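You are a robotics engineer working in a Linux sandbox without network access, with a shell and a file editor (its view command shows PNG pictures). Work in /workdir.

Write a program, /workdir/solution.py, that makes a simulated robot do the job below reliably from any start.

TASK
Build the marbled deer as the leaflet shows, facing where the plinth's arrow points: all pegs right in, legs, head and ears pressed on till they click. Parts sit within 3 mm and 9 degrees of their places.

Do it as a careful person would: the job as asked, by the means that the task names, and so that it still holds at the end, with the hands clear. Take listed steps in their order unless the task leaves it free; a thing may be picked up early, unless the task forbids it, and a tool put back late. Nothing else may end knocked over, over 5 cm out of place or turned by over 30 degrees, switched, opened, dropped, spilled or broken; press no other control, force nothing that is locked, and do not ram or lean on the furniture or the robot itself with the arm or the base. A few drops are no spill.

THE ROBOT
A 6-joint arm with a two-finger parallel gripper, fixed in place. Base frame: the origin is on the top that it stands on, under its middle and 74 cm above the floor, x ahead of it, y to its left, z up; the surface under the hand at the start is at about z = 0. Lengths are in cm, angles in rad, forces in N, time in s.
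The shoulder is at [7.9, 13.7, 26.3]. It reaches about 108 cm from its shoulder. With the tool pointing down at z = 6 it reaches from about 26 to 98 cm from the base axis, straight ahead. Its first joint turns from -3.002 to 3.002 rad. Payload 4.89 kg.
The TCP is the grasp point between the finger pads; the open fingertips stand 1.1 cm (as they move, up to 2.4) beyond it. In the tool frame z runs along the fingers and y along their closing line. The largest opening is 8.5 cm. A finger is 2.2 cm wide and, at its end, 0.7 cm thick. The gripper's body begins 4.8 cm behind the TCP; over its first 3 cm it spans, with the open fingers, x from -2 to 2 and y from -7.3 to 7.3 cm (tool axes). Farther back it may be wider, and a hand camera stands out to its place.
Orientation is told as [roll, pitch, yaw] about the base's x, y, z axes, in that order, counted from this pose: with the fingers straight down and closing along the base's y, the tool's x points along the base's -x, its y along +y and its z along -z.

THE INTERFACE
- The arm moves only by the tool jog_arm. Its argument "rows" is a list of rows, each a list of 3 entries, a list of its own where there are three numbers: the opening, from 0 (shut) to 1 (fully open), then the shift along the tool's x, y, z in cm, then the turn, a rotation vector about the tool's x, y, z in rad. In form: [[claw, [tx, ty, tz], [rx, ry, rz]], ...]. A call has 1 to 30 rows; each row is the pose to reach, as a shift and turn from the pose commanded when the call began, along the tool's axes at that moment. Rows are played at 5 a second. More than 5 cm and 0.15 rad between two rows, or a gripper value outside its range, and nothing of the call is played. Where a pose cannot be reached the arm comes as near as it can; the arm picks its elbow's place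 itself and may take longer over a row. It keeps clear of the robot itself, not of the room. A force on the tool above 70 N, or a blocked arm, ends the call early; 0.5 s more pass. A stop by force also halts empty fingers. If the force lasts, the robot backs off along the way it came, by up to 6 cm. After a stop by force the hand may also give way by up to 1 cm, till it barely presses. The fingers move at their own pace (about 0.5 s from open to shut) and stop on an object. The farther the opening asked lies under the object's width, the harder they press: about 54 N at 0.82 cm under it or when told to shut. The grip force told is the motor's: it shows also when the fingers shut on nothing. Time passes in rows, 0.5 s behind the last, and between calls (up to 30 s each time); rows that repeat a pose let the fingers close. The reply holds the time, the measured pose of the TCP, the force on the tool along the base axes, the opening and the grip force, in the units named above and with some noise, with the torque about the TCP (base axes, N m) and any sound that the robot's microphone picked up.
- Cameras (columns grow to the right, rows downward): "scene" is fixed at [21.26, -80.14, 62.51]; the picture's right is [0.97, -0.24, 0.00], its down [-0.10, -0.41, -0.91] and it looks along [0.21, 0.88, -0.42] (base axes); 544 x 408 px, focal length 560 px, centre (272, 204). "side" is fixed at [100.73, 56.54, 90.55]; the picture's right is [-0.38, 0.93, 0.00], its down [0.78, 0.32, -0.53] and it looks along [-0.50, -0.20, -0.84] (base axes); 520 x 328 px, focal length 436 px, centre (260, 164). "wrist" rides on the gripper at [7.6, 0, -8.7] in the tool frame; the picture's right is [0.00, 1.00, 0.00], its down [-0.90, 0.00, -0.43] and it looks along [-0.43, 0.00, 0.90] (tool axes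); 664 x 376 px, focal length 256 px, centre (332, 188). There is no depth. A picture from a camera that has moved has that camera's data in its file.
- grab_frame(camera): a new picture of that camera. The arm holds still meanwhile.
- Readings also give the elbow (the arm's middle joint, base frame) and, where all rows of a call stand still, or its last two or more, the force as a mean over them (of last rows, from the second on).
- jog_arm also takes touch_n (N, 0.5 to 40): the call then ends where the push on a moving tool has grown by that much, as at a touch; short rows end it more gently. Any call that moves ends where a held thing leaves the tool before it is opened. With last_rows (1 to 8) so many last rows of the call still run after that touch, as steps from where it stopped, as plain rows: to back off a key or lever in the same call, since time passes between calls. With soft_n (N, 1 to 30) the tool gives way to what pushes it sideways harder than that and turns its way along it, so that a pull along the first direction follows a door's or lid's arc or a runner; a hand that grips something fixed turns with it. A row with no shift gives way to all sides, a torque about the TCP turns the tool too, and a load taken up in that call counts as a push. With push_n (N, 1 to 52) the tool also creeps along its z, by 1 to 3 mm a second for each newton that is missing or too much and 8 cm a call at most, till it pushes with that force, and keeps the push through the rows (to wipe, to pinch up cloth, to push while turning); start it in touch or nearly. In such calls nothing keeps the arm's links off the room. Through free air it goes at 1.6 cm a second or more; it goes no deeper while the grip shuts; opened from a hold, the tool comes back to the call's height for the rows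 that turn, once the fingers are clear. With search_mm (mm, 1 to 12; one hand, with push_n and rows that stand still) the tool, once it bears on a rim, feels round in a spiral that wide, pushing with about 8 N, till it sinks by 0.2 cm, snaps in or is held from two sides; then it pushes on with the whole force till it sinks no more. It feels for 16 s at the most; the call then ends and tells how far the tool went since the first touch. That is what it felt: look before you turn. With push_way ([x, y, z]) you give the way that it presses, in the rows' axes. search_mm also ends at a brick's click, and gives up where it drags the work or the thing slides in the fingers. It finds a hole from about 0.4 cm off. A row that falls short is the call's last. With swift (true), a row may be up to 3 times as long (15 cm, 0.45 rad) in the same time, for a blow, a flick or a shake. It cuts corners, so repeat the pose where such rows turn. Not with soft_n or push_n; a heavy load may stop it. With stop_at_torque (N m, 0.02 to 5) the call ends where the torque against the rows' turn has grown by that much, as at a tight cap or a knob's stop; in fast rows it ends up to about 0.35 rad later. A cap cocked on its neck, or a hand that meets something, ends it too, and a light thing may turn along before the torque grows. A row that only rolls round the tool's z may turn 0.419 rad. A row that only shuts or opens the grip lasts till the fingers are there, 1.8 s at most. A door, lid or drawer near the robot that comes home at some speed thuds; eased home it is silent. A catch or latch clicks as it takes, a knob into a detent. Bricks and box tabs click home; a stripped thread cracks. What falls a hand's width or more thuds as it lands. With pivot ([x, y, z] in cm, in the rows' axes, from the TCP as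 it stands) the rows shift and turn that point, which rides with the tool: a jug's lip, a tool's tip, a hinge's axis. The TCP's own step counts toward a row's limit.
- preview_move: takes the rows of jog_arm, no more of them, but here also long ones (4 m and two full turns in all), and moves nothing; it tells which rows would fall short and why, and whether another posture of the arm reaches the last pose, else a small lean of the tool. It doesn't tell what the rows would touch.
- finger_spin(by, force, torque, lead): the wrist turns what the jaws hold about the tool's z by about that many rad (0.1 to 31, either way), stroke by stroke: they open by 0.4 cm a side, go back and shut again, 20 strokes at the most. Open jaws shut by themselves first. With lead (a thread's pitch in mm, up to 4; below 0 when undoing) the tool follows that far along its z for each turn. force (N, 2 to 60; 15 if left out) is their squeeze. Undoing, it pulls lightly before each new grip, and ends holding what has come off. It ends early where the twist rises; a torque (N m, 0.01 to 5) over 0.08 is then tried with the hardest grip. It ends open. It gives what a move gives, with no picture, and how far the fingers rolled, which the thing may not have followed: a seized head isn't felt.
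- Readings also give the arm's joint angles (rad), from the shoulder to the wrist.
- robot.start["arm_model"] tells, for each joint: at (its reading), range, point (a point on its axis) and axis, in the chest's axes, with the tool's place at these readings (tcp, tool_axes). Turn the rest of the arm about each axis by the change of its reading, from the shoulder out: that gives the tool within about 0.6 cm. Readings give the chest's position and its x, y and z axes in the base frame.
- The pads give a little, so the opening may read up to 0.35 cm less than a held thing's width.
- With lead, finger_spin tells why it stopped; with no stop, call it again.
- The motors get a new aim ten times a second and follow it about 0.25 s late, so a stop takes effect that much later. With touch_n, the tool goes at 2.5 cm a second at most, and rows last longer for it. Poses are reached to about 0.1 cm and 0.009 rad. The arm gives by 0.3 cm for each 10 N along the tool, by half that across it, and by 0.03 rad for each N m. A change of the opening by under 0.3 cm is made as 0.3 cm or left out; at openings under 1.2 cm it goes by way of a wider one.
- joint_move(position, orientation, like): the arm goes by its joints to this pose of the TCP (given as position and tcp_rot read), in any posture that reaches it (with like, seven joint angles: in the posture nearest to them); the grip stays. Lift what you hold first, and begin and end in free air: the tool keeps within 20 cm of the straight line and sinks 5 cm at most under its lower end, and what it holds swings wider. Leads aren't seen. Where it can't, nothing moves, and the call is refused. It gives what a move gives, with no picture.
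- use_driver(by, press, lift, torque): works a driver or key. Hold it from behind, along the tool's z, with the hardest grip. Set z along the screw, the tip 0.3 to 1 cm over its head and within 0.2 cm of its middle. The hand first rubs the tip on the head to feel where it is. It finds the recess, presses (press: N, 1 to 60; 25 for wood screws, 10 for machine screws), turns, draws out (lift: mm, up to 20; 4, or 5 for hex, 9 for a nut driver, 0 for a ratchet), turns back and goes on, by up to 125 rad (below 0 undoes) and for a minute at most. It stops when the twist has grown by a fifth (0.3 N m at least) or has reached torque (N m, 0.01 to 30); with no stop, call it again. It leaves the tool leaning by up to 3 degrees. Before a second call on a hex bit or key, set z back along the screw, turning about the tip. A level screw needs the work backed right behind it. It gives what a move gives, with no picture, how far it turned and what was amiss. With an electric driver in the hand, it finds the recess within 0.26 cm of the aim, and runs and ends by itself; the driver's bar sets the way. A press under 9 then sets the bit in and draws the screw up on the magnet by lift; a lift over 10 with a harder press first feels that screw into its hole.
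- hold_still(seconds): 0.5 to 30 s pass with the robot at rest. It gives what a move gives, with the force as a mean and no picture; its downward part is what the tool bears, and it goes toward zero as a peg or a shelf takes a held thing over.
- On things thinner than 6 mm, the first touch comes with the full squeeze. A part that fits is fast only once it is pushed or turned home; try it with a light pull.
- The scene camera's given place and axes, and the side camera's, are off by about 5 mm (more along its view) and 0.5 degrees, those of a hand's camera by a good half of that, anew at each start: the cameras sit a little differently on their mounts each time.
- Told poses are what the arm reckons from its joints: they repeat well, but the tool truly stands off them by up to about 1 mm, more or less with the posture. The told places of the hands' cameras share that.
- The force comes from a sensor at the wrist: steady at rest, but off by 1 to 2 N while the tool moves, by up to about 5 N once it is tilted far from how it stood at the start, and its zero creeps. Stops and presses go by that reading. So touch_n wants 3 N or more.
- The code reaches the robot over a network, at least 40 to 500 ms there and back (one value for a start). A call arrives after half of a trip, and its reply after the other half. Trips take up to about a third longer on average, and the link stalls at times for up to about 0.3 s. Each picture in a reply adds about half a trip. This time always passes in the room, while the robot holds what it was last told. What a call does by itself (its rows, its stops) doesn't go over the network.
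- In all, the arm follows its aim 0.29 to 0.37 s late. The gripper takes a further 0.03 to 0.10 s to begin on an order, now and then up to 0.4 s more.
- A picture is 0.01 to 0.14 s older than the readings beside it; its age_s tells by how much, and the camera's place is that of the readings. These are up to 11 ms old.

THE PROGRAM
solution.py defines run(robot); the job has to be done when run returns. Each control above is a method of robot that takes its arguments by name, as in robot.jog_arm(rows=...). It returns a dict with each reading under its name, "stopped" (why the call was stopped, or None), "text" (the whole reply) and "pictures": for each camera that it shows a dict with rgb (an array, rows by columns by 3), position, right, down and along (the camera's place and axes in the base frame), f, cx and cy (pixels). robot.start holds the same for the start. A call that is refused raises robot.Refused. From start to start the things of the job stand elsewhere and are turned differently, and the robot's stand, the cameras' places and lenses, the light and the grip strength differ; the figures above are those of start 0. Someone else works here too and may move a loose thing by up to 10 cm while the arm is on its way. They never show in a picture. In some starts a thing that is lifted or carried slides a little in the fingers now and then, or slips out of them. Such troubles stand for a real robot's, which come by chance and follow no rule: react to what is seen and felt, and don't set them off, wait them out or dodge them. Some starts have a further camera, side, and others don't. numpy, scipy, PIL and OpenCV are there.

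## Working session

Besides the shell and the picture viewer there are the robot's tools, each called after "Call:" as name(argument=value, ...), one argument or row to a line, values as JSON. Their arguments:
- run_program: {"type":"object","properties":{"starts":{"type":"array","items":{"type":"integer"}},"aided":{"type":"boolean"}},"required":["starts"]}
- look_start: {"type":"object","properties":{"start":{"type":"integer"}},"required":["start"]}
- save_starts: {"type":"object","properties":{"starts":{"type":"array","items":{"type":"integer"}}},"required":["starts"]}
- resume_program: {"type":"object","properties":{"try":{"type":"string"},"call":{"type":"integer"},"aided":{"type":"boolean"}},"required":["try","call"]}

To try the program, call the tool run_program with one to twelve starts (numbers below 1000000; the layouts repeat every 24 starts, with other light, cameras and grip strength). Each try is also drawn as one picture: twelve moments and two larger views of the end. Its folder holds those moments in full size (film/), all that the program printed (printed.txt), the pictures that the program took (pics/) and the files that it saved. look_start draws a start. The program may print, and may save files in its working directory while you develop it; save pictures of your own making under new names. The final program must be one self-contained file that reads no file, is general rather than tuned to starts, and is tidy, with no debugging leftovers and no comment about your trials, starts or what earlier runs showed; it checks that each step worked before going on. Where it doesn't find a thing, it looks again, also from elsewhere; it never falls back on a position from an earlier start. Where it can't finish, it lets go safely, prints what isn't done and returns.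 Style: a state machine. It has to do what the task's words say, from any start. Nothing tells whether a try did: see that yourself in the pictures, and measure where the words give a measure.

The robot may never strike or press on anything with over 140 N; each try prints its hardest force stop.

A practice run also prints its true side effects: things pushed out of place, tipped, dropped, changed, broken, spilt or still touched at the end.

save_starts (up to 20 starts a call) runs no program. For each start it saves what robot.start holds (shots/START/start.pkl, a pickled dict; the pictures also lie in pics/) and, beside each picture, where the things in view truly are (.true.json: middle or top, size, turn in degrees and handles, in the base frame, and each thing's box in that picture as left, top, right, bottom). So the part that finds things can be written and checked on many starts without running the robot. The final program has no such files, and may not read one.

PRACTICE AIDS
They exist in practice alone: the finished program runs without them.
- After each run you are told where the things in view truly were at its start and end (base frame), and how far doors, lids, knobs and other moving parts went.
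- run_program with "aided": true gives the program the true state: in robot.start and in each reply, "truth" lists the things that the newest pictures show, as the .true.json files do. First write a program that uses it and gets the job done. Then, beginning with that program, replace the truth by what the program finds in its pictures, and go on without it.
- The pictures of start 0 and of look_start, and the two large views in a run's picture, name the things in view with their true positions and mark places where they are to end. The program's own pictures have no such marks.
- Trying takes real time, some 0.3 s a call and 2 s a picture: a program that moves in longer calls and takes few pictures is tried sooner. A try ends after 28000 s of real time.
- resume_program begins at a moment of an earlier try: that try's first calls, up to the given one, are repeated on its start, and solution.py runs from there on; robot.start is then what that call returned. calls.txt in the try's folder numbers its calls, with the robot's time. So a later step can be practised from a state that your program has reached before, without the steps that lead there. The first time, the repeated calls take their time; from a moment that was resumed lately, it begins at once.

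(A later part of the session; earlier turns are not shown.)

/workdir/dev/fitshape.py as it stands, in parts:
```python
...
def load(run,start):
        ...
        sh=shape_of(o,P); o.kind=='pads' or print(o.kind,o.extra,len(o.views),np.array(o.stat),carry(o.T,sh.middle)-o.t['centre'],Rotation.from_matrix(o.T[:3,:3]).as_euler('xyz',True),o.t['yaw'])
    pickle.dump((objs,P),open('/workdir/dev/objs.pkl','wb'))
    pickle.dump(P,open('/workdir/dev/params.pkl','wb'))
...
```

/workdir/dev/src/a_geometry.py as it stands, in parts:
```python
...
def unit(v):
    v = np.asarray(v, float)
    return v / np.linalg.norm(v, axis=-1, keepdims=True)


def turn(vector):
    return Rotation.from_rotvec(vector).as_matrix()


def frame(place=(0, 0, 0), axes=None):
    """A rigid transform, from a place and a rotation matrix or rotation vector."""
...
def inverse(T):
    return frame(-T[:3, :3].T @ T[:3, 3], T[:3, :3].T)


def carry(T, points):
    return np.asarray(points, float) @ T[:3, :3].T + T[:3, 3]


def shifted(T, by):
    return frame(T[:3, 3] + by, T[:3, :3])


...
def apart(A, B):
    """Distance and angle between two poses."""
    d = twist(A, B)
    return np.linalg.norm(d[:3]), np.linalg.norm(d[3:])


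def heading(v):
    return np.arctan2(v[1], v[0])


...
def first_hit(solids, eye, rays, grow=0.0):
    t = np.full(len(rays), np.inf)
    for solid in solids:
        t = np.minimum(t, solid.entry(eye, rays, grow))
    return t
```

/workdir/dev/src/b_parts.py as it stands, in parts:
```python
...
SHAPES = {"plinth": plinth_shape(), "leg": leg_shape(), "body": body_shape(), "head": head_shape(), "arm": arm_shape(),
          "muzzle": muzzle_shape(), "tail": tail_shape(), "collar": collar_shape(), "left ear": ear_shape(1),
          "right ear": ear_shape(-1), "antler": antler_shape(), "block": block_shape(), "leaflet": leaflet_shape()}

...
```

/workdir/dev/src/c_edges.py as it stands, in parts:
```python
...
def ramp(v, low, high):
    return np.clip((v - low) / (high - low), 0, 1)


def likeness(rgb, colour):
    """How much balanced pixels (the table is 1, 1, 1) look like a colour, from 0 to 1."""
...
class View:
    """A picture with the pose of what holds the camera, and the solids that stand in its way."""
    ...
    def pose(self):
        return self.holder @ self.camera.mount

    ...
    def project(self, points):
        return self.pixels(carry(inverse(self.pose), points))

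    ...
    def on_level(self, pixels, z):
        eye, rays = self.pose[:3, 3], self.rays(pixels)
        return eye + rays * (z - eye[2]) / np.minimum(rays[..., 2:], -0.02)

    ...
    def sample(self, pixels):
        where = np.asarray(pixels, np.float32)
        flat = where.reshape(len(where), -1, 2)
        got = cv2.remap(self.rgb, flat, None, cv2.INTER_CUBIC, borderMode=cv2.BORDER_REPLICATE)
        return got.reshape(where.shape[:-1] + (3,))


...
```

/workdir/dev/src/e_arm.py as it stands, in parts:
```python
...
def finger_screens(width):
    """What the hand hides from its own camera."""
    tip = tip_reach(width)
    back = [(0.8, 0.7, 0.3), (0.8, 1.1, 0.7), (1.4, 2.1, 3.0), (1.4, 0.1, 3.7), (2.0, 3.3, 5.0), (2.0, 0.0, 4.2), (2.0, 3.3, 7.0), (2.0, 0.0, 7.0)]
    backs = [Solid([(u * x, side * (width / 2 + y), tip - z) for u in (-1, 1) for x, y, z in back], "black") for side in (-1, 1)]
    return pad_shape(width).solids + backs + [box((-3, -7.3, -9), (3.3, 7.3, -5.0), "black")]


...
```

```bash
cd /workdir/dev/src; cat > h_recognise.py <<'E'
# ---------------------------------------------------------------- recognising parts

MAIN_COLOUR = {kind: shape.solids[0].colour for kind, shape in SHAPES.items()}
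LYING = np.array([1.0, 1.0, 0.25, 0.1, 0.1, 0.5])
STANDING = np.array([1.0, 1.0, 0.12, 0.006, 0.006, 0.5])
ANYHOW = np.array([1.0, 1.0, 1.0, 0.4, 0.4, 0.5])


def levelled(down):
    """The least turn that makes this direction point down."""
    axis = np.cross(down, -Z)
    size = np.linalg.norm(axis)
    return turn((axis / size if size > 1e-6 else X) * np.arctan2(size, -down[2]))


def spread_directions(n):
    z = 1 - (2 * np.arange(n) + 1) / n
    angle = np.arange(n) * np.pi * (3 - np.sqrt(5))
    return np.c_[np.sqrt(1 - z * z) * np.cos(angle), np.sqrt(1 - z * z) * np.sin(angle), z]


def on_table(kind, R, level=0.0):
    """The pose in which a part so turned rests on the table, with its middle over the origin."""
    shape = SHAPES[kind]
    middle = R @ shape.middle
    return frame((-middle[0], -middle[1], level - (shape.points @ R[2]).min()), R)


@lru_cache(None)
def resting_poses(kind):
    """The poses in which a part can lie or stand on the table, upright first if it can stand."""
    shape = SHAPES[kind]
    bulk = [np.prod(np.ptp(solid.points, axis=0)) for solid in shape.solids]
    weight = np.average([solid.middle for solid in shape.solids], 0, bulk)
    downs = np.r_[[-Z], spread_directions(1500)]
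    height = ((shape.points - weight) @ downs.T).max(0)
    lowest = height <= np.where(downs @ downs.T > np.cos(0.16), height, np.inf).min(1)
    found = [] if "ear" in kind or kind == "antler" else [-Z]
    for i in sorted(np.flatnonzero(lowest), key=lambda i: height[i]):
        if all(downs[i] @ other < np.cos(0.4) for other in found):
            found.append(downs[i])
    return [on_table(kind, levelled(down)) for down in found]


def paint(shape, T, view, corner, size, scale=1.0):
    """A picture of the shape's colours (numbered by PAINTS, 0 for none) in a window of the view."""
    image = np.zeros(size[::-1], np.uint8)
    C = inverse(view.pose) @ T
    eye = inverse(C)[:3, 3]
    layers = [(np.linalg.norm(s.middle - eye), s.points[::1 + len(s.points) // 200 * 2], s.colour) for s in shape.solids]
    layers += [(0, m.points, m.colour) for m in shape.marks if unit(eye - m.points.mean(0)) @ m.normal > 0.3]
    for _, points, colour in sorted(layers, key=lambda layer: -layer[0]):
        hull = cv2.convexHull(((view.pixels(carry(C, points)) - corner) * scale * 16).clip(-1e6, 1e6).astype(np.int32))
        cv2.fillConvexPoly(image, hull, PAINTS.index(colour), cv2.LINE_8, 4)
    return image


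PAINTS = ["none", "blue", "pink", "teal", "gold", "wood", "white", "black", "hole", "gap"]


class Patch:
    """A square of a view round a place, with how much each pixel speaks for each paint."""

    def __init__(self, view, place, radius, screens):
        self.view, eye = view, view.pose[:3, 3]
        depth = max((place - eye) @ view.pose[:3, 2], 3.0)
        half = radius * view.f * np.linalg.norm(place - eye) / depth ** 2
        self.scale = min(1.0, 40 / half)
        self.corner = view.project(place) - half
        self.size = (int(2 * half * self.scale) + 1,) * 2
        pixels = self.corner + np.stack(np.meshgrid(*map(np.arange, self.size)), -1) / self.scale
        rgb = view.sample(pixels)
        rays = unit(view.rays(pixels.reshape(-1, 2)))
        hit = first_hit(list(screens) + view.screens, eye, rays, 0.1).reshape(self.size)
        self.open = view.inside(pixels) & (hit > np.linalg.norm(place - eye))
        self.free = view.inside(pixels) & np.isinf(hit)
        plain = self.free & (likeness(rgb, "white") > 0.5)
        ground = np.median(rgb[plain].mean(-1)) if plain.sum() > 20 else 1.0
        light = rgb.mean(-1) / ground
        self.like = {colour: likeness(rgb, colour) for colour in PAINTS[1:6]}
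        coloured = np.max(list(self.like.values()), 0)
        self.like["white"] = likeness(rgb, "white") * (0.35 + 0.65 * ramp(light, 1.02, 1.22))
        self.like["black"] = ramp(light, 0.75, 0.45) * (1 - coloured)
        self.like["hole"] = ramp(rgb[..., 1] / ground, 0.7, 0.4)
        self.like["gap"] = 1 - self.like["teal"] / 2
        self.votes = np.array([0 * light] + [(self.like[colour] - 0.4) * self.open for colour in PAINTS[1:]], np.float32)

    def paint(self, shape, T):
        return paint(shape, T, self.view, self.corner, self.size, self.scale)

    def slide(self, shape, T):
        """Slides the shape across the view to where its colours fit best: the gain, and the pose."""
        image = self.paint(shape, T)
        rows, columns = np.nonzero(image)
        if len(rows) < 6:
            return 0.0, T
        image = image[rows.min():rows.max() + 1, columns.min():columns.max() + 1]
        total = sum(cv2.matchTemplate(self.votes[k], (image == k).astype(np.float32), cv2.TM_CCORR) for k in np.unique(image) if k)
        _, gain, _, (column, row) = cv2.minMaxLoc(total)
        middle = carry(T, shape.middle)
        moved = self.view.on_level(self.view.project(middle) + np.array([column - columns.min(), row - rows.min()]) / self.scale, middle[2])
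        return gain, shifted(T, moved - middle)

    def agreement(self, shape, T):
        """How well the shape's colours are there, and nothing of its main colour is left over round it."""
        image = self.paint(shape, T)
        inside = (image > 0) & self.open
        found = np.take_along_axis(self.votes, image[None].astype(int), 0)[0][inside] + 0.4
        width = max(3, int(0.25 * np.sqrt((image > 0).sum())))
        grow = [cv2.dilate(image, np.ones((2 * n + 1,) * 2, np.uint8)) > 0 for n in (1, width)]
        left = ramp(self.like[shape.solids[0].colour], 0.4, 1.0)[grow[1] & ~grow[0] & self.free].sum()
        return found.sum(), len(found) + left, inside.sum() / max((image > 0).sum(), 1)


Match = namedtuple("Match", "kind pose score")


def judge(kind, result, patches):
    agreed, area, _ = np.sum([patch.agreement(SHAPES[kind], result.pose) for patch in patches], 0)
    return Match(kind, result.pose, result.score * np.sqrt(agreed / max(area, 1)))


def refine(kind, T, views, screens, windows=NEAR, spread=None, **options):
    """Fits a loose part; one that stands upright on the table is held so."""
    shape = SHAPES[kind]
    if spread is None:
        spread = LYING
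        if T[2, 2] > 0.99 and abs(T[2, 3]) < 0.3 and "ear" not in kind and kind != "antler":
            spread, options["prior"] = STANDING, frame((T[0, 3], T[1, 3], -0.05), Z * heading(T[:3, 0]))
    return fit(shape, T, views, spread, windows, screens, **options)


def recognise(kinds, place, views, screens, poses=resting_poses, spread=None, tries=10):
    """The part and pose that best explain what the views show at a place, best first."""
    radius = max(SHAPES[kind].radius for kind in kinds) + 2.0
    patches = [Patch(view, place, radius, screens) for view in views if view.inside(view.project(place), 8)]
    patches = sorted((p for p in patches if p.open.mean() > 0.3), key=lambda p: -p.open.mean() * p.size[0] / p.scale)[:3]
    if not patches:
        return []
    views, guesses = [patch.view for patch in patches], []
    for kind in kinds:
        for rest, angle in itertools.product(poses(kind), np.radians(np.arange(0, 360, 15))):
            T = frame(place * [1, 1, 0], Z * angle) @ rest
            gain, T = patches[0].slide(SHAPES[kind], T)
            for patch in patches[1:]:
                gain += np.take_along_axis(patch.votes, patch.paint(SHAPES[kind], T)[None].astype(int), 0).sum()
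            guesses.append((gain, kind, T))
    chosen = []
    for gain, kind, T in sorted(guesses, key=lambda guess: -guess[0]):
        alike = [other for name, other in chosen if name == kind]
        if len(alike) < tries and len(chosen) < 2 * tries and all(apart(T, other)[1] > 0.45 for other in alike):
            chosen.append((kind, T))
    rough = [judge(kind, refine(kind, T, views, screens, (3, 2.5, 2, 1.5), spread), patches) for kind, T in chosen]
    rough = sorted(rough, key=lambda match: -match.score)[:4]
    return sorted((judge(m.kind, refine(m.kind, m.pose, views, screens, FINE, spread), patches) for m in rough), key=lambda m: -m.score)
E
cd ..; cat > t.py <<'E'
from fitshape import load
from lib import *
import fitshape as F
for k in SHAPES:
    if k not in('block','leaflet','plinth'): print(k,[np.round(-T[2,:3],2).tolist() for T in resting_poses(k)])
objs,P=pickle.load(open('objs.pkl','rb'),) if 0 else (None,None)
G={'blue':['leg','arm','left ear','right ear'],'pink':['body','head'],'white':['tail','muzzle'],'teal':['collar']}
for run,s in(('006_start4',4),('007_start14',14)):
  ob,cam=load(run,s); cam.mount=cam.mount@(frame([-0.09,0.094,-0.065],[0,-.003,0]) if s==4 else frame([-0.108,0.06,0.263],[-.002,-.002,-.003]))
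  for o in ob:
    if o.kind in('pads','block','antler','plinth'): continue
    vs=[View.__new__(View) for v in o.views[:2]]
    for a,b in zip(vs,o.views): a.__dict__.update(b.__dict__); a.screens=[x.moved(a.holder) for x in finger_screens(8.5)]
    t=time.time(); m=recognise(G[MAIN_COLOUR[o.kind.replace('ear','left ear')]],np.array(o.t['centre'])+[.5,-.5,0],vs,[])
    print(o.kind,[(x.kind,round(float(x.score),2)) for x in m],(carry(m[0].pose,SHAPES[m[0].kind].middle)-o.t['centre']).round(2),round(np.degrees(heading(m[0].pose[:3,0]))),o.t['yaw'],round(time.time()-t,1))
E
python3 t.py
```

```text
leg [[-0.0, -0.0, -1.0], [-0.98, -0.19, -0.01], [0.99, -0.12, 0.02], [-0.27, 0.96, -0.01], [-0.02, -0.94, 0.33]]
body [[-0.0, -0.0, -1.0], [-0.01, 1.0, 0.04], [-0.03, -1.0, 0.02]]
head [[-0.0, -0.0, -1.0], [-0.03, -1.0, 0.02], [-0.01, 1.0, 0.04], [-0.03, -0.42, 0.91], [-0.04, 0.43, 0.9]]
arm [[-0.0, -0.0, -1.0], [1.0, 0.01, -0.01], [-0.27, 0.96, -0.01], [-0.32, -0.95, -0.04], [0.1, -0.99, -0.01], [0.41, 0.91, 0.01], [-0.76, -0.5, -0.41], [-0.87, -0.06, -0.49]]
muzzle [[-0.0, -0.0, -1.0], [-0.03, 0.13, 0.99], [-0.04, -0.96, -0.29], [0.43, -0.8, 0.41], [-0.87, 0.49, 0.01], [0.88, 0.48, -0.04], [0.78, 0.46, -0.43], [-0.01, 1.0, 0.04]]
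tail [[-0.0, -0.0, -1.0], [-0.03, -0.2, 0.98], [0.72, -0.17, 0.67], [-0.77, -0.17, 0.61], [0.96, -0.22, 0.17], [-0.97, -0.22, 0.11], [-0.03, -1.0, 0.02]]
collar [[-0.0, -0.0, -1.0], [0.06, 0.08, 1.0], [0.77, -0.63, 0.02], [-0.76, -0.65, 0.07], [0.07, 1.0, -0.0]]
left ear [[-0.03, -1.0, 0.02], [-0.01, 1.0, 0.04], [0.79, 0.24, -0.56]]
right ear [[0.05, -1.0, 0.06], [-0.01, 1.0, 0.04], [-0.78, -0.2, -0.59]]
antler [[-0.01, 1.0, 0.04], [-0.16, -0.99, 0.05], [-0.56, -0.83, 0.01], [-0.87, 0.49, 0.01], [-0.92, -0.4, 0.01], [0.93, -0.07, -0.36]]
body [('body', 0.94), ('body', 0.69), ('body', 0.45), ('head', 0.41)] [ 0.    0.09 -0.09] -28 -28.0 0.8
collar [('collar', 0.87), ('collar', 0.78), ('collar', 0.73), ('collar', 0.72)] [-0.06  0.01 -0.11] 147 147.0 0.4
arm [('arm', 0.88), ('arm', 0.57), ('arm', 0.53), ('arm', 0.49)] [-0.    0.08 -0.2 ] -1 -1.0 0.7
arm [('arm', 0.6), ('arm', 0.5), ('arm', 0.45), ('arm', 0.4)] [ 0.01  0.08 -0.12] -45 -39.0 0.7
muzzle [('muzzle', 0.89), ('muzzle', 0.83), ('muzzle', 0.5), ('tail', 0.49)] [ 0.01  0.05 -0.11] 94 94.0 0.5
tail [('muzzle', 0.1), ('muzzle', 0.09), ('muzzle', 0.08), ('muzzle', 0.08)] [ 3.46 -1.09  0.78] -180 -147.0 0.6
leg [('leg', 0.71), ('leg', 0.62), ('leg', 0.48), ('leg', 0.43)] [ 0.01  0.1  -0.1 ] 172 90.0 0.8
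leg [('leg', 0.58), ('leg', 0.53), ('leg', 0.31), ('arm', 0.3)] [-0.13  0.2  -0.04] -64 -136.0 0.8
head [('head', 0.88), ('head', 0.86), ('head', 0.52), ('head', 0.46)] [-0.06 -0.02 -0.1 ] -94 -94.0 1.0
ear [('right ear', 0.92), ('left ear', 0.65), ('left ear', 0.52), ('right ear', 0.5)] [-0.01 -0.05 -0.09] 2 3.0 0.8
ear [('left ear', 0.91), ('right ear', 0.63), ('right ear', 0.61), ('left ear', 0.48)] [-0.    0.02 -0.07] -42 -42.0 0.8
body [('body', 0.89), ('body', 0.84), ('body', 0.33), ('head', 0.32)] [-0.03 -0.07 -0.11] 120 120.0 0.9
arm [('arm', 0.84), ('arm', 0.57), ('arm', 0.56), ('arm', 0.47)] [ 0.02 -0.08 -0.13] -17 -17.0 0.7
arm [('arm', 0.61), ('arm', 0.43), ('arm', 0.37), ('arm', 0.34)] [-0.11  0.05 -0.18] 74 83.0 0.8
muzzle [('muzzle', 0.75), ('tail', 0.24), ('muzzle', 0.22), ('muzzle', 0.21)] [-0.01 -0.01 -0.14] 164 164.0 0.5
tail [('muzzle', 0.17), ('muzzle', 0.17), ('tail', 0.17), ('tail', 0.17)] [ 2.25 -3.66  0.8 ] 0 -6.0 0.5
leg [('leg', 0.63), ('leg', 0.56), ('leg', 0.44), ('leg', 0.29)] [ 0.05 -0.04 -0.19] -108 169.0 0.8
leg [('leg', 0.88), ('leg', 0.7), ('leg', 0.52), ('leg', 0.51)] [ 0.   -0.01 -0.12] 16 16.0 0.8
head [('head', 0.81), ('head', 0.78), ('head', 0.45), ('body', 0.37)] [-0.03  0.   -0.05] -85 -85.0 1.0
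ear [('right ear', 0.24), ('left ear', 0.22), ('right ear', 0.19), ('left ear', 0.19)] [-0.02  1.12 -2.14] -42 -4.0 0.8
ear [('right ear', 0.64), ('left ear', 0.6), ('right ear', 0.54), ('right ear', 0.4)] [-0.58 -0.16  0.24] 63 -23.0 0.9
```

```bash
cd /workdir; ls; ls dev dev/src; wc -l dev/src/*.py; cat dev/src/head.py dev/src/a_geometry.py dev/src/b_parts.py
```

```text
dev
mont.py
pics
runs
shots
solution.py
start0
tab.py
dev:
base.py
fitshape.py
lib.py
objs.pkl
params.pkl
shapes0.py
show.py
src
t.py
tri.py

dev/src:
a_geometry.py
b_parts.py
c_edges.py
d_fit.py
e_arm.py
f_hand.py
g_grasps.py
h_recognise.py
head.py
  204 dev/src/a_geometry.py
  131 dev/src/b_parts.py
  171 dev/src/c_edges.py
   76 dev/src/d_fit.py
  206 dev/src/e_arm.py
  101 dev/src/f_hand.py
   99 dev/src/g_grasps.py
  155 dev/src/h_recognise.py
   10 dev/src/head.py
 1153 total
"""Builds the marbled deer on its plinth. Lengths are in cm, angles in rad, forces in N."""
import copy
import itertools
from collections import namedtuple
from functools import cached_property, lru_cache

import cv2
import numpy as np
from scipy.spatial.transform import Rotation

# ---------------------------------------------------------------- frames

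X, Y, Z = np.eye(3)


def unit(v):
    v = np.asarray(v, float)
    return v / np.linalg.norm(v, axis=-1, keepdims=True)


def turn(vector):
    return Rotation.from_rotvec(vector).as_matrix()


def frame(place=(0, 0, 0), axes=None):
    """A rigid transform, from a place and a rotation matrix or rotation vector."""
    T = np.eye(4)
    T[:3, 3] = place
    if axes is not None:
        T[:3, :3] = axes if np.ndim(axes) == 2 else turn(axes)
    return T


def inverse(T):
    return frame(-T[:3, :3].T @ T[:3, 3], T[:3, :3].T)


def carry(T, points):
    return np.asarray(points, float) @ T[:3, :3].T + T[:3, 3]


def shifted(T, by):
    return frame(T[:3, 3] + by, T[:3, :3])


def twist(A, B):
    """Shift and rotation vector that lead from A to B, along A's axes."""
    D = inverse(A) @ B
    return np.r_[D[:3, 3], Rotation.from_matrix(D[:3, :3]).as_rotvec()]


def apart(A, B):
    """Distance and angle between two poses."""
    d = twist(A, B)
    return np.linalg.norm(d[:3]), np.linalg.norm(d[3:])


def heading(v):
    return np.arctan2(v[1], v[0])


# ---------------------------------------------------------------- convex solids

def directions(rings, around):
    up = np.linspace(-np.pi / 2, np.pi / 2, rings + 2)[1:-1, None]
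    a = np.arange(around) * 2 * np.pi / around
    d = np.stack(np.broadcast_arrays(np.cos(up) * np.cos(a), np.cos(up) * np.sin(a), np.sin(up)), -1)
    return np.r_[d.reshape(-1, 3), [Z, -Z]]


BOX_FACES = np.r_[np.eye(3), -np.eye(3)]
ROUND_FACES = directions(7, 16)


class Solid:
    """A convex piece of one colour: its points, the planes that bound it, and its sharp edges.

    A line is (start, end, normal, normal) and shows where both its faces look at the camera.
    """

    def __init__(self, points, colour, faces=ROUND_FACES, lines=()):
        self.points, self.colour, self.faces = np.asarray(points, float), colour, faces
        self.lines = np.asarray(lines, float).reshape(-1, 4, 3)
        self.offsets = (self.points @ faces.T).max(0)
        self.middle = (self.points.min(0) + self.points.max(0)) / 2
        self.radius = np.linalg.norm(self.points - self.middle, axis=1).max()

    def at(self, place=(0, 0, 0), axes=None):
        return self.moved(frame(place, axes))

    def moved(self, T):
        other = copy.copy(self)
        R = T[:3, :3]
        other.points, other.middle, other.faces = carry(T, self.points), carry(T, self.middle), self.faces @ R.T
        other.offsets = self.offsets + other.faces @ T[:3, 3]
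        other.lines = self.lines @ R.T
        other.lines[:, :2] += T[:3, 3]
        return other

    def gap(self, points):
        """How far the points lie outside at least."""
        return (points @ self.faces.T - self.offsets).max(-1)

    def entry(self, eye, rays, grow=0.0):
        """Where the lines eye + t * ray enter the solid (inf where they miss it)."""
        t = np.full(len(rays), np.inf)
        to = self.middle - eye
        along = rays @ to
        near = (along > 0) & (to @ to - along ** 2 / (rays ** 2).sum(1) < (self.radius + 2 * grow) ** 2)
        if near.any():
            rate = rays[near] @ self.faces.T
            rate[np.abs(rate) < 1e-9] = 1e-9
            meet = (self.offsets + grow - self.faces @ eye) / rate
            first = np.where(rate < 0, meet, -np.inf).max(1)
            last = np.where(rate > 0, meet, np.inf).min(1)
            t[near] = np.where((first < last) & (last > 0), first, np.inf)
        return t


def ring(a, b, z, n=40):
    angle = np.arange(n) * 2 * np.pi / n
    return np.c_[a * np.cos(angle), b * np.sin(angle), np.full(n, float(z))]


def rim(points, normal):
    """The lines round a flat face of a rounded solid; the points run anticlockwise seen from +z."""
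    ahead = np.roll(points, -1, 0)
    out = unit(np.cross(ahead - points, Z))
    return np.stack([points, ahead, out, np.broadcast_to(normal, out.shape)], 1)


def lathe(levels, colour, n=40, rims=()):
    """A solid through level ellipses (a, b, z); rims names the ends (0, -1) that have a sharp edge."""
    rings = [ring(a, b, z, n) for a, b, z in levels]
    lines = [rim(rings[i], Z if i else -Z) for i in rims]
    return Solid(np.concatenate(rings), colour, lines=np.concatenate(lines) if lines else ())


def blob(a, b, c, colour, power=2.0, low=-1.0, high=1.0, n=40, rims=()):
    """An ellipsoid with a fuller profile along z, cut off at the shares low and high of c."""
    ends = np.arcsin(np.sign([low, high]) * np.minimum(np.abs([low, high]), 1) ** (power / 2))
    angle = np.linspace(*ends, n // 2 + 1)
    level = np.sign(angle) * np.abs(np.sin(angle)) ** (2 / power)
    width = np.abs(np.cos(angle)) ** (2 / power)
    return lathe(np.c_[a * width, b * width, c * level], colour, n, rims)


def rod(start, end, radius, colour):
    ball = directions(9, 16) * radius
    z = unit(np.subtract(end, start))
    x = unit(np.cross(Y, z))
    length = np.linalg.norm(np.subtract(end, start))
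    points = np.r_[ball[ball[:, 2] < 1e-6], ball[ball[:, 2] > -1e-6] + length * Z]
    return Solid(points, colour).at(start, np.c_[x, np.cross(z, x), z])


def square(half, z=0.0, other=None):
    other = half if other is None else other
    return np.array([[half, -other, z], [half, other, z], [-half, other, z], [-half, -other, z]], float)


def box(low, high, colour):
    corners = np.array(np.meshgrid(*zip(low, high))).reshape(3, -1).T
    return Solid(corners, colour, BOX_FACES)


def peg(half, length, colour, chamfer=0.1, root=0.5):
    """A square peg along +z with a chamfered tip; it begins a little below z = 0."""
    foot, neck, tip = square(half, -root), square(half, length - chamfer), square(half - chamfer, length)
    side = [X, Y, -X, -Y]
    lines = [[foot[i], neck[i], side[i], side[i - 1]] for i in range(4)]
    return Solid(np.r_[foot, neck, tip], colour, BOX_FACES, lines)


class Mark:
    """A closed outline on a surface: a socket's mouth or a coloured patch."""

    def __init__(self, points, normal, colour):
        self.points, self.normal, self.colour = np.asarray(points, float), unit(normal), colour

    def moved(self, T):
        return Mark(carry(T, self.points), T[:3, :3] @ self.normal, self.colour)


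class Shape:
    """Solids and marks that move as one."""

    def __init__(self, solids=(), marks=()):
        self.solids, self.marks = list(solids), list(marks)

    def __add__(self, other):
        return Shape(self.solids + other.solids, self.marks + other.marks)

    def moved(self, T):
        return Shape([s.moved(T) for s in self.solids], [m.moved(T) for m in self.marks])

    @cached_property
    def points(self):
        return np.concatenate([s.points for s in self.solids])

    @cached_property
    def middle(self):
        return (self.points.min(0) + self.points.max(0)) / 2

    @cached_property
    def radius(self):
        return np.linalg.norm(self.points - self.middle, axis=1).max()


def first_hit(solids, eye, rays, grow=0.0):
    t = np.full(len(rays), np.inf)
    for solid in solids:
        t = np.minimum(t, solid.entry(eye, rays, grow))
    return t
# ---------------------------------------------------------------- the parts
# Each is modelled as it stands in the deer: z up, its front toward -y.

def side_socket(size, middle, level, half, way):
    """The mouth of a level socket in a blob of this size (a, b, c, power) whose middle is at that height."""
    a, b, c, power = size
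    across, deep = (a, b) if way[1] else (b, a)
    points = []
    for u, v in half * np.array([(1, -1), (1, 0), (1, 1), (0, 1), (-1, 1), (-1, 0), (-1, -1), (0, -1)]):
        full = (1 - abs((level + v - middle) / c) ** power) ** (2 / power)
        points.append(way * deep * np.sqrt(full - (u / across) ** 2) + np.cross(Z, way) * u + Z * (level + v))
    return Mark(points, way, "hole")


def soft_cylinder(radius, low, high, colour, edge=0.06):
    small = radius - edge
    return lathe([(small, small, low), (radius, radius, low + edge), (radius, radius, high - edge), (small, small, high)], colour, 24)


def plinth_shape():
    disc = lathe([(6.49, 6.49, 0), (6.49, 6.49, 1.26), (6.11, 6.11, 1.64)], "black", 64)
    pegs = [peg(0.45, 1.56, "black", root=0).at((side * 2.1, 0, 1.64)) for side in (-1, 1)]
    return Shape([disc] + pegs, [Mark([[0, -5.94, 1.66], [1.34, -3.98, 1.66], [-1.34, -3.98, 1.66]], Z, "pink")])


def leg_shape():
    shin = blob(1.806, 2.013, 2.8, "blue", 4.24, -0.739, 0.822, rims=(0, -1)).at((0, 0, 2.07))
    pin = lathe([(0.5, 0.5, 4.37), (0.5, 0.5, 5.66), (0.4, 0.4, 5.76)], "white", 20)
    toes = [blob(0.76, 1.0, 0.7, "black", 4.7, -0.92, n=24).at((side * 0.68, -1.96, 0.645)) for side in (-1, 1)]
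    return Shape([shin, pin] + toes, [Mark(square(0.464), -Z, "hole")])


def body_shape():
    size, middle = (4.11, 2.81, 4.0, 2.756), 2.88
    belly = ring(1.51, 1.243, 0, 16)
    belly = np.c_[belly[:, 0], -2.81 * np.sqrt(1 - (belly[:, 0] / 4.11) ** 2 - np.abs(belly[:, 1] / 4.0) ** 2.756), belly[:, 1] + 2.91]
    trunk = blob(*size[:3], "pink", size[3], -middle / size[2], n=48).at((0, 0, middle))
    sockets = [side_socket(size, middle, 2.19, 0.46, Y)] + [side_socket(size, middle, 4.29, 0.46, way) for way in (X, -X)]
    return Shape([trunk, peg(0.605, 2.55, "white").at((0, 0, 6.6))], sockets + [Mark(belly, -Y, "white")])


def head_shape():
    size, middle = (4.505, 2.9, 3.52, 2.77), 3.16
    solids = [blob(*size[:3], "pink", size[3], -middle / size[2], n=48).at((0, 0, middle))]
    marks = [side_socket(size, middle, 2.4, 0.46, -Y)]
    for side in (-1, 1):
        for x, z in ((3.2, 6.515), (1.25, 6.77)):
            solids.append(soft_cylinder(0.835, z - 1.8, z, "pink", 0.08).at((side * x, 0, 0)))
            marks.append(Mark(square(0.364, z) + side * x * X, Z, "hole"))
        solids.append(blob(0.38, 0.295, 0.487, "black", n=16).at((side * 1.88, -2.523, 4.28)))
    return Shape(solids, marks)


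def arm_shape():
    return Shape([blob(1.15, 1.293, 2.47, "blue", 2.97).at((0, 0, 2.783)),
                  peg(0.455, 1.556, "white").at((-1.1, 0, 3.973), -Y * np.pi / 2),
                  blob(0.885, 1.05, 0.776, "black", 3.13, -0.856, n=24).at((0, 0, 0.664))])


def muzzle_shape():
    return Shape([blob(1.796, 1.11, 1.356, "white", 2.87, -0.86).at((0, 0, 1.165)),
                  peg(0.455, 1.63, "white").at((0, 1.0, 1.17), -X * np.pi / 2),
                  blob(0.634, 0.372, 0.441, "black", n=24).at((0, -1.012, 1.567))])


def tail_shape():
    return Shape([blob(1.104, 1.259, 1.16, "white", 2.465, -0.673).at((0, 0, 0.781)),
                  peg(0.455, 1.64, "white").at((0, -1.1, 0.973), X * np.pi / 2)])


def collar_shape():
    disc = lathe([(2.49, 2.49, 0), (2.49, 2.49, 0.55)], "teal", 48, rims=(0, -1))
    bell = blob(0.583, 0.583, 0.583, "gold", low=-0.7, n=24).at((0, -2.906, 0.42))
    return Shape([disc, bell], [Mark(square(0.626, 0.55), Z, "gap"), Mark(square(0.626), -Z, "gap")])


def leaf_frame(side):
    return frame((side * 1.195, 0, 1.715), side * 0.73 * Y)


def ear_shape(side):
    leaf = leaf_frame(side)
    patch = ring(0.537, 1.28, 0, 16)
    return Shape([blob(1.055, 0.61, 1.99, "blue").moved(leaf), peg(0.356, 1.13, "white", root=0).at(axes=X * np.pi),
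                  soft_cylinder(0.653, 0, 0.68, "blue"), blob(0.6, 0.22, 1.35, "white", n=24).at((0, -0.45, 0.12)).moved(leaf)],
                 [Mark(np.c_[patch[:, 0], np.full(16, -0.515), patch[:, 1] + 0.25], -Y, "white").moved(leaf)])


def antler_shape():
    rods = [((0, 0.55), (0, 2.97), 0.482), ((0, 2.97), (1.217, 5.64), 0.492),
            ((0.05, 3.368), (2.018, 4.126), 0.409), ((0.643, 4.02), (-0.283, 5.642), 0.412)]
    solids = [rod((a[0], 0, a[1]), (b[0], 0, b[1]), radius, "gold") for a, b, radius in rods]
    return Shape([solids[0], peg(0.356, 1.2, "white", root=0).at(axes=X * np.pi), soft_cylinder(0.68, 0, 0.5, "gold")] + solids[1:])


def block_shape():
    rails = [Solid(box((-12, front, 0), (12, back, top), "wood").points, "wood", BOX_FACES,
                   rim(np.array([[12, front, top], [12, back, top], [-12, back, top], [-12, front, top]]), Z))
             for front, back, top in ((-5.19, -1.19, 2.36), (1.32, 5.32, 1.96))]
    return Shape(rails, [Mark(ring(1.372, 1.372, 2.36, 24) + (side * 6, -3.19, 0), Z, "hole") for side in (-1, 1)])


def leaflet_shape():
    profile = [(-9.84, 0), (5.3, 26.1), (5.6, 25.9), (-9.3, 0)]
    faces = np.r_[BOX_FACES, [unit([0, -1, 0.58]), unit([0, 1, -0.58])]]
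    return Shape([Solid([(x, y, z) for x in (-21, 21) for y, z in profile], "white", faces)])


SHAPES = {"plinth": plinth_shape(), "leg": leg_shape(), "body": body_shape(), "head": head_shape(), "arm": arm_shape(),
          "muzzle": muzzle_shape(), "tail": tail_shape(), "collar": collar_shape(), "left ear": ear_shape(1),
          "right ear": ear_shape(-1), "antler": antler_shape(), "block": block_shape(), "leaflet": leaflet_shape()}

# A step puts a part of that kind at its seat on the part of an earlier step. It goes in along way
# (the part's axes), for depth cm from where peg and socket meet; some parts click at the end.
Step = namedtuple("Step", "name kind onto seat way depth clicks")
HALF_TURN = Z * np.pi
STEPS = [
    Step("left leg", "leg", "plinth", frame((2.1, 0, 1.64)), -Z, 1.56, True),
    Step("right leg", "leg", "plinth", frame((-2.1, 0, 1.64)), -Z, 1.56, True),
    Step("body", "body", "plinth", frame((0, 0, 6.01)), -Z, 1.39, False),
    Step("left arm", "arm", "body", frame((5.25, 0, 0.317)), -X, 1.45, False),
    Step("right arm", "arm", "body", frame((-5.25, 0, 0.317), HALF_TURN), -X, 1.45, False),
    Step("tail", "tail", "body", frame((0, 4.07, 1.217)), -Y, 1.48, False),
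    Step("collar", "collar", "body", frame((0, 0, 6.85)), -Z, 2.3, False),
    Step("head", "head", "body", frame((0, 0, 7.42)), -Z, 1.73, True),
    Step("left ear", "left ear", "head", frame((3.2, 0, 6.515)), -Z, 1.13, True),
    Step("right ear", "right ear", "head", frame((-3.2, 0, 6.515)), -Z, 1.13, True),
    Step("left antler", "antler", "head", frame((1.25, 0, 6.77)), -Z, 1.2, False),
    Step("right antler", "antler", "head", frame((-1.25, 0, 6.77), HALF_TURN), -Z, 1.2, False),
    Step("muzzle", "muzzle", "head", frame((0, -4.0, 1.23)), Y, 1.52, False),
]
```

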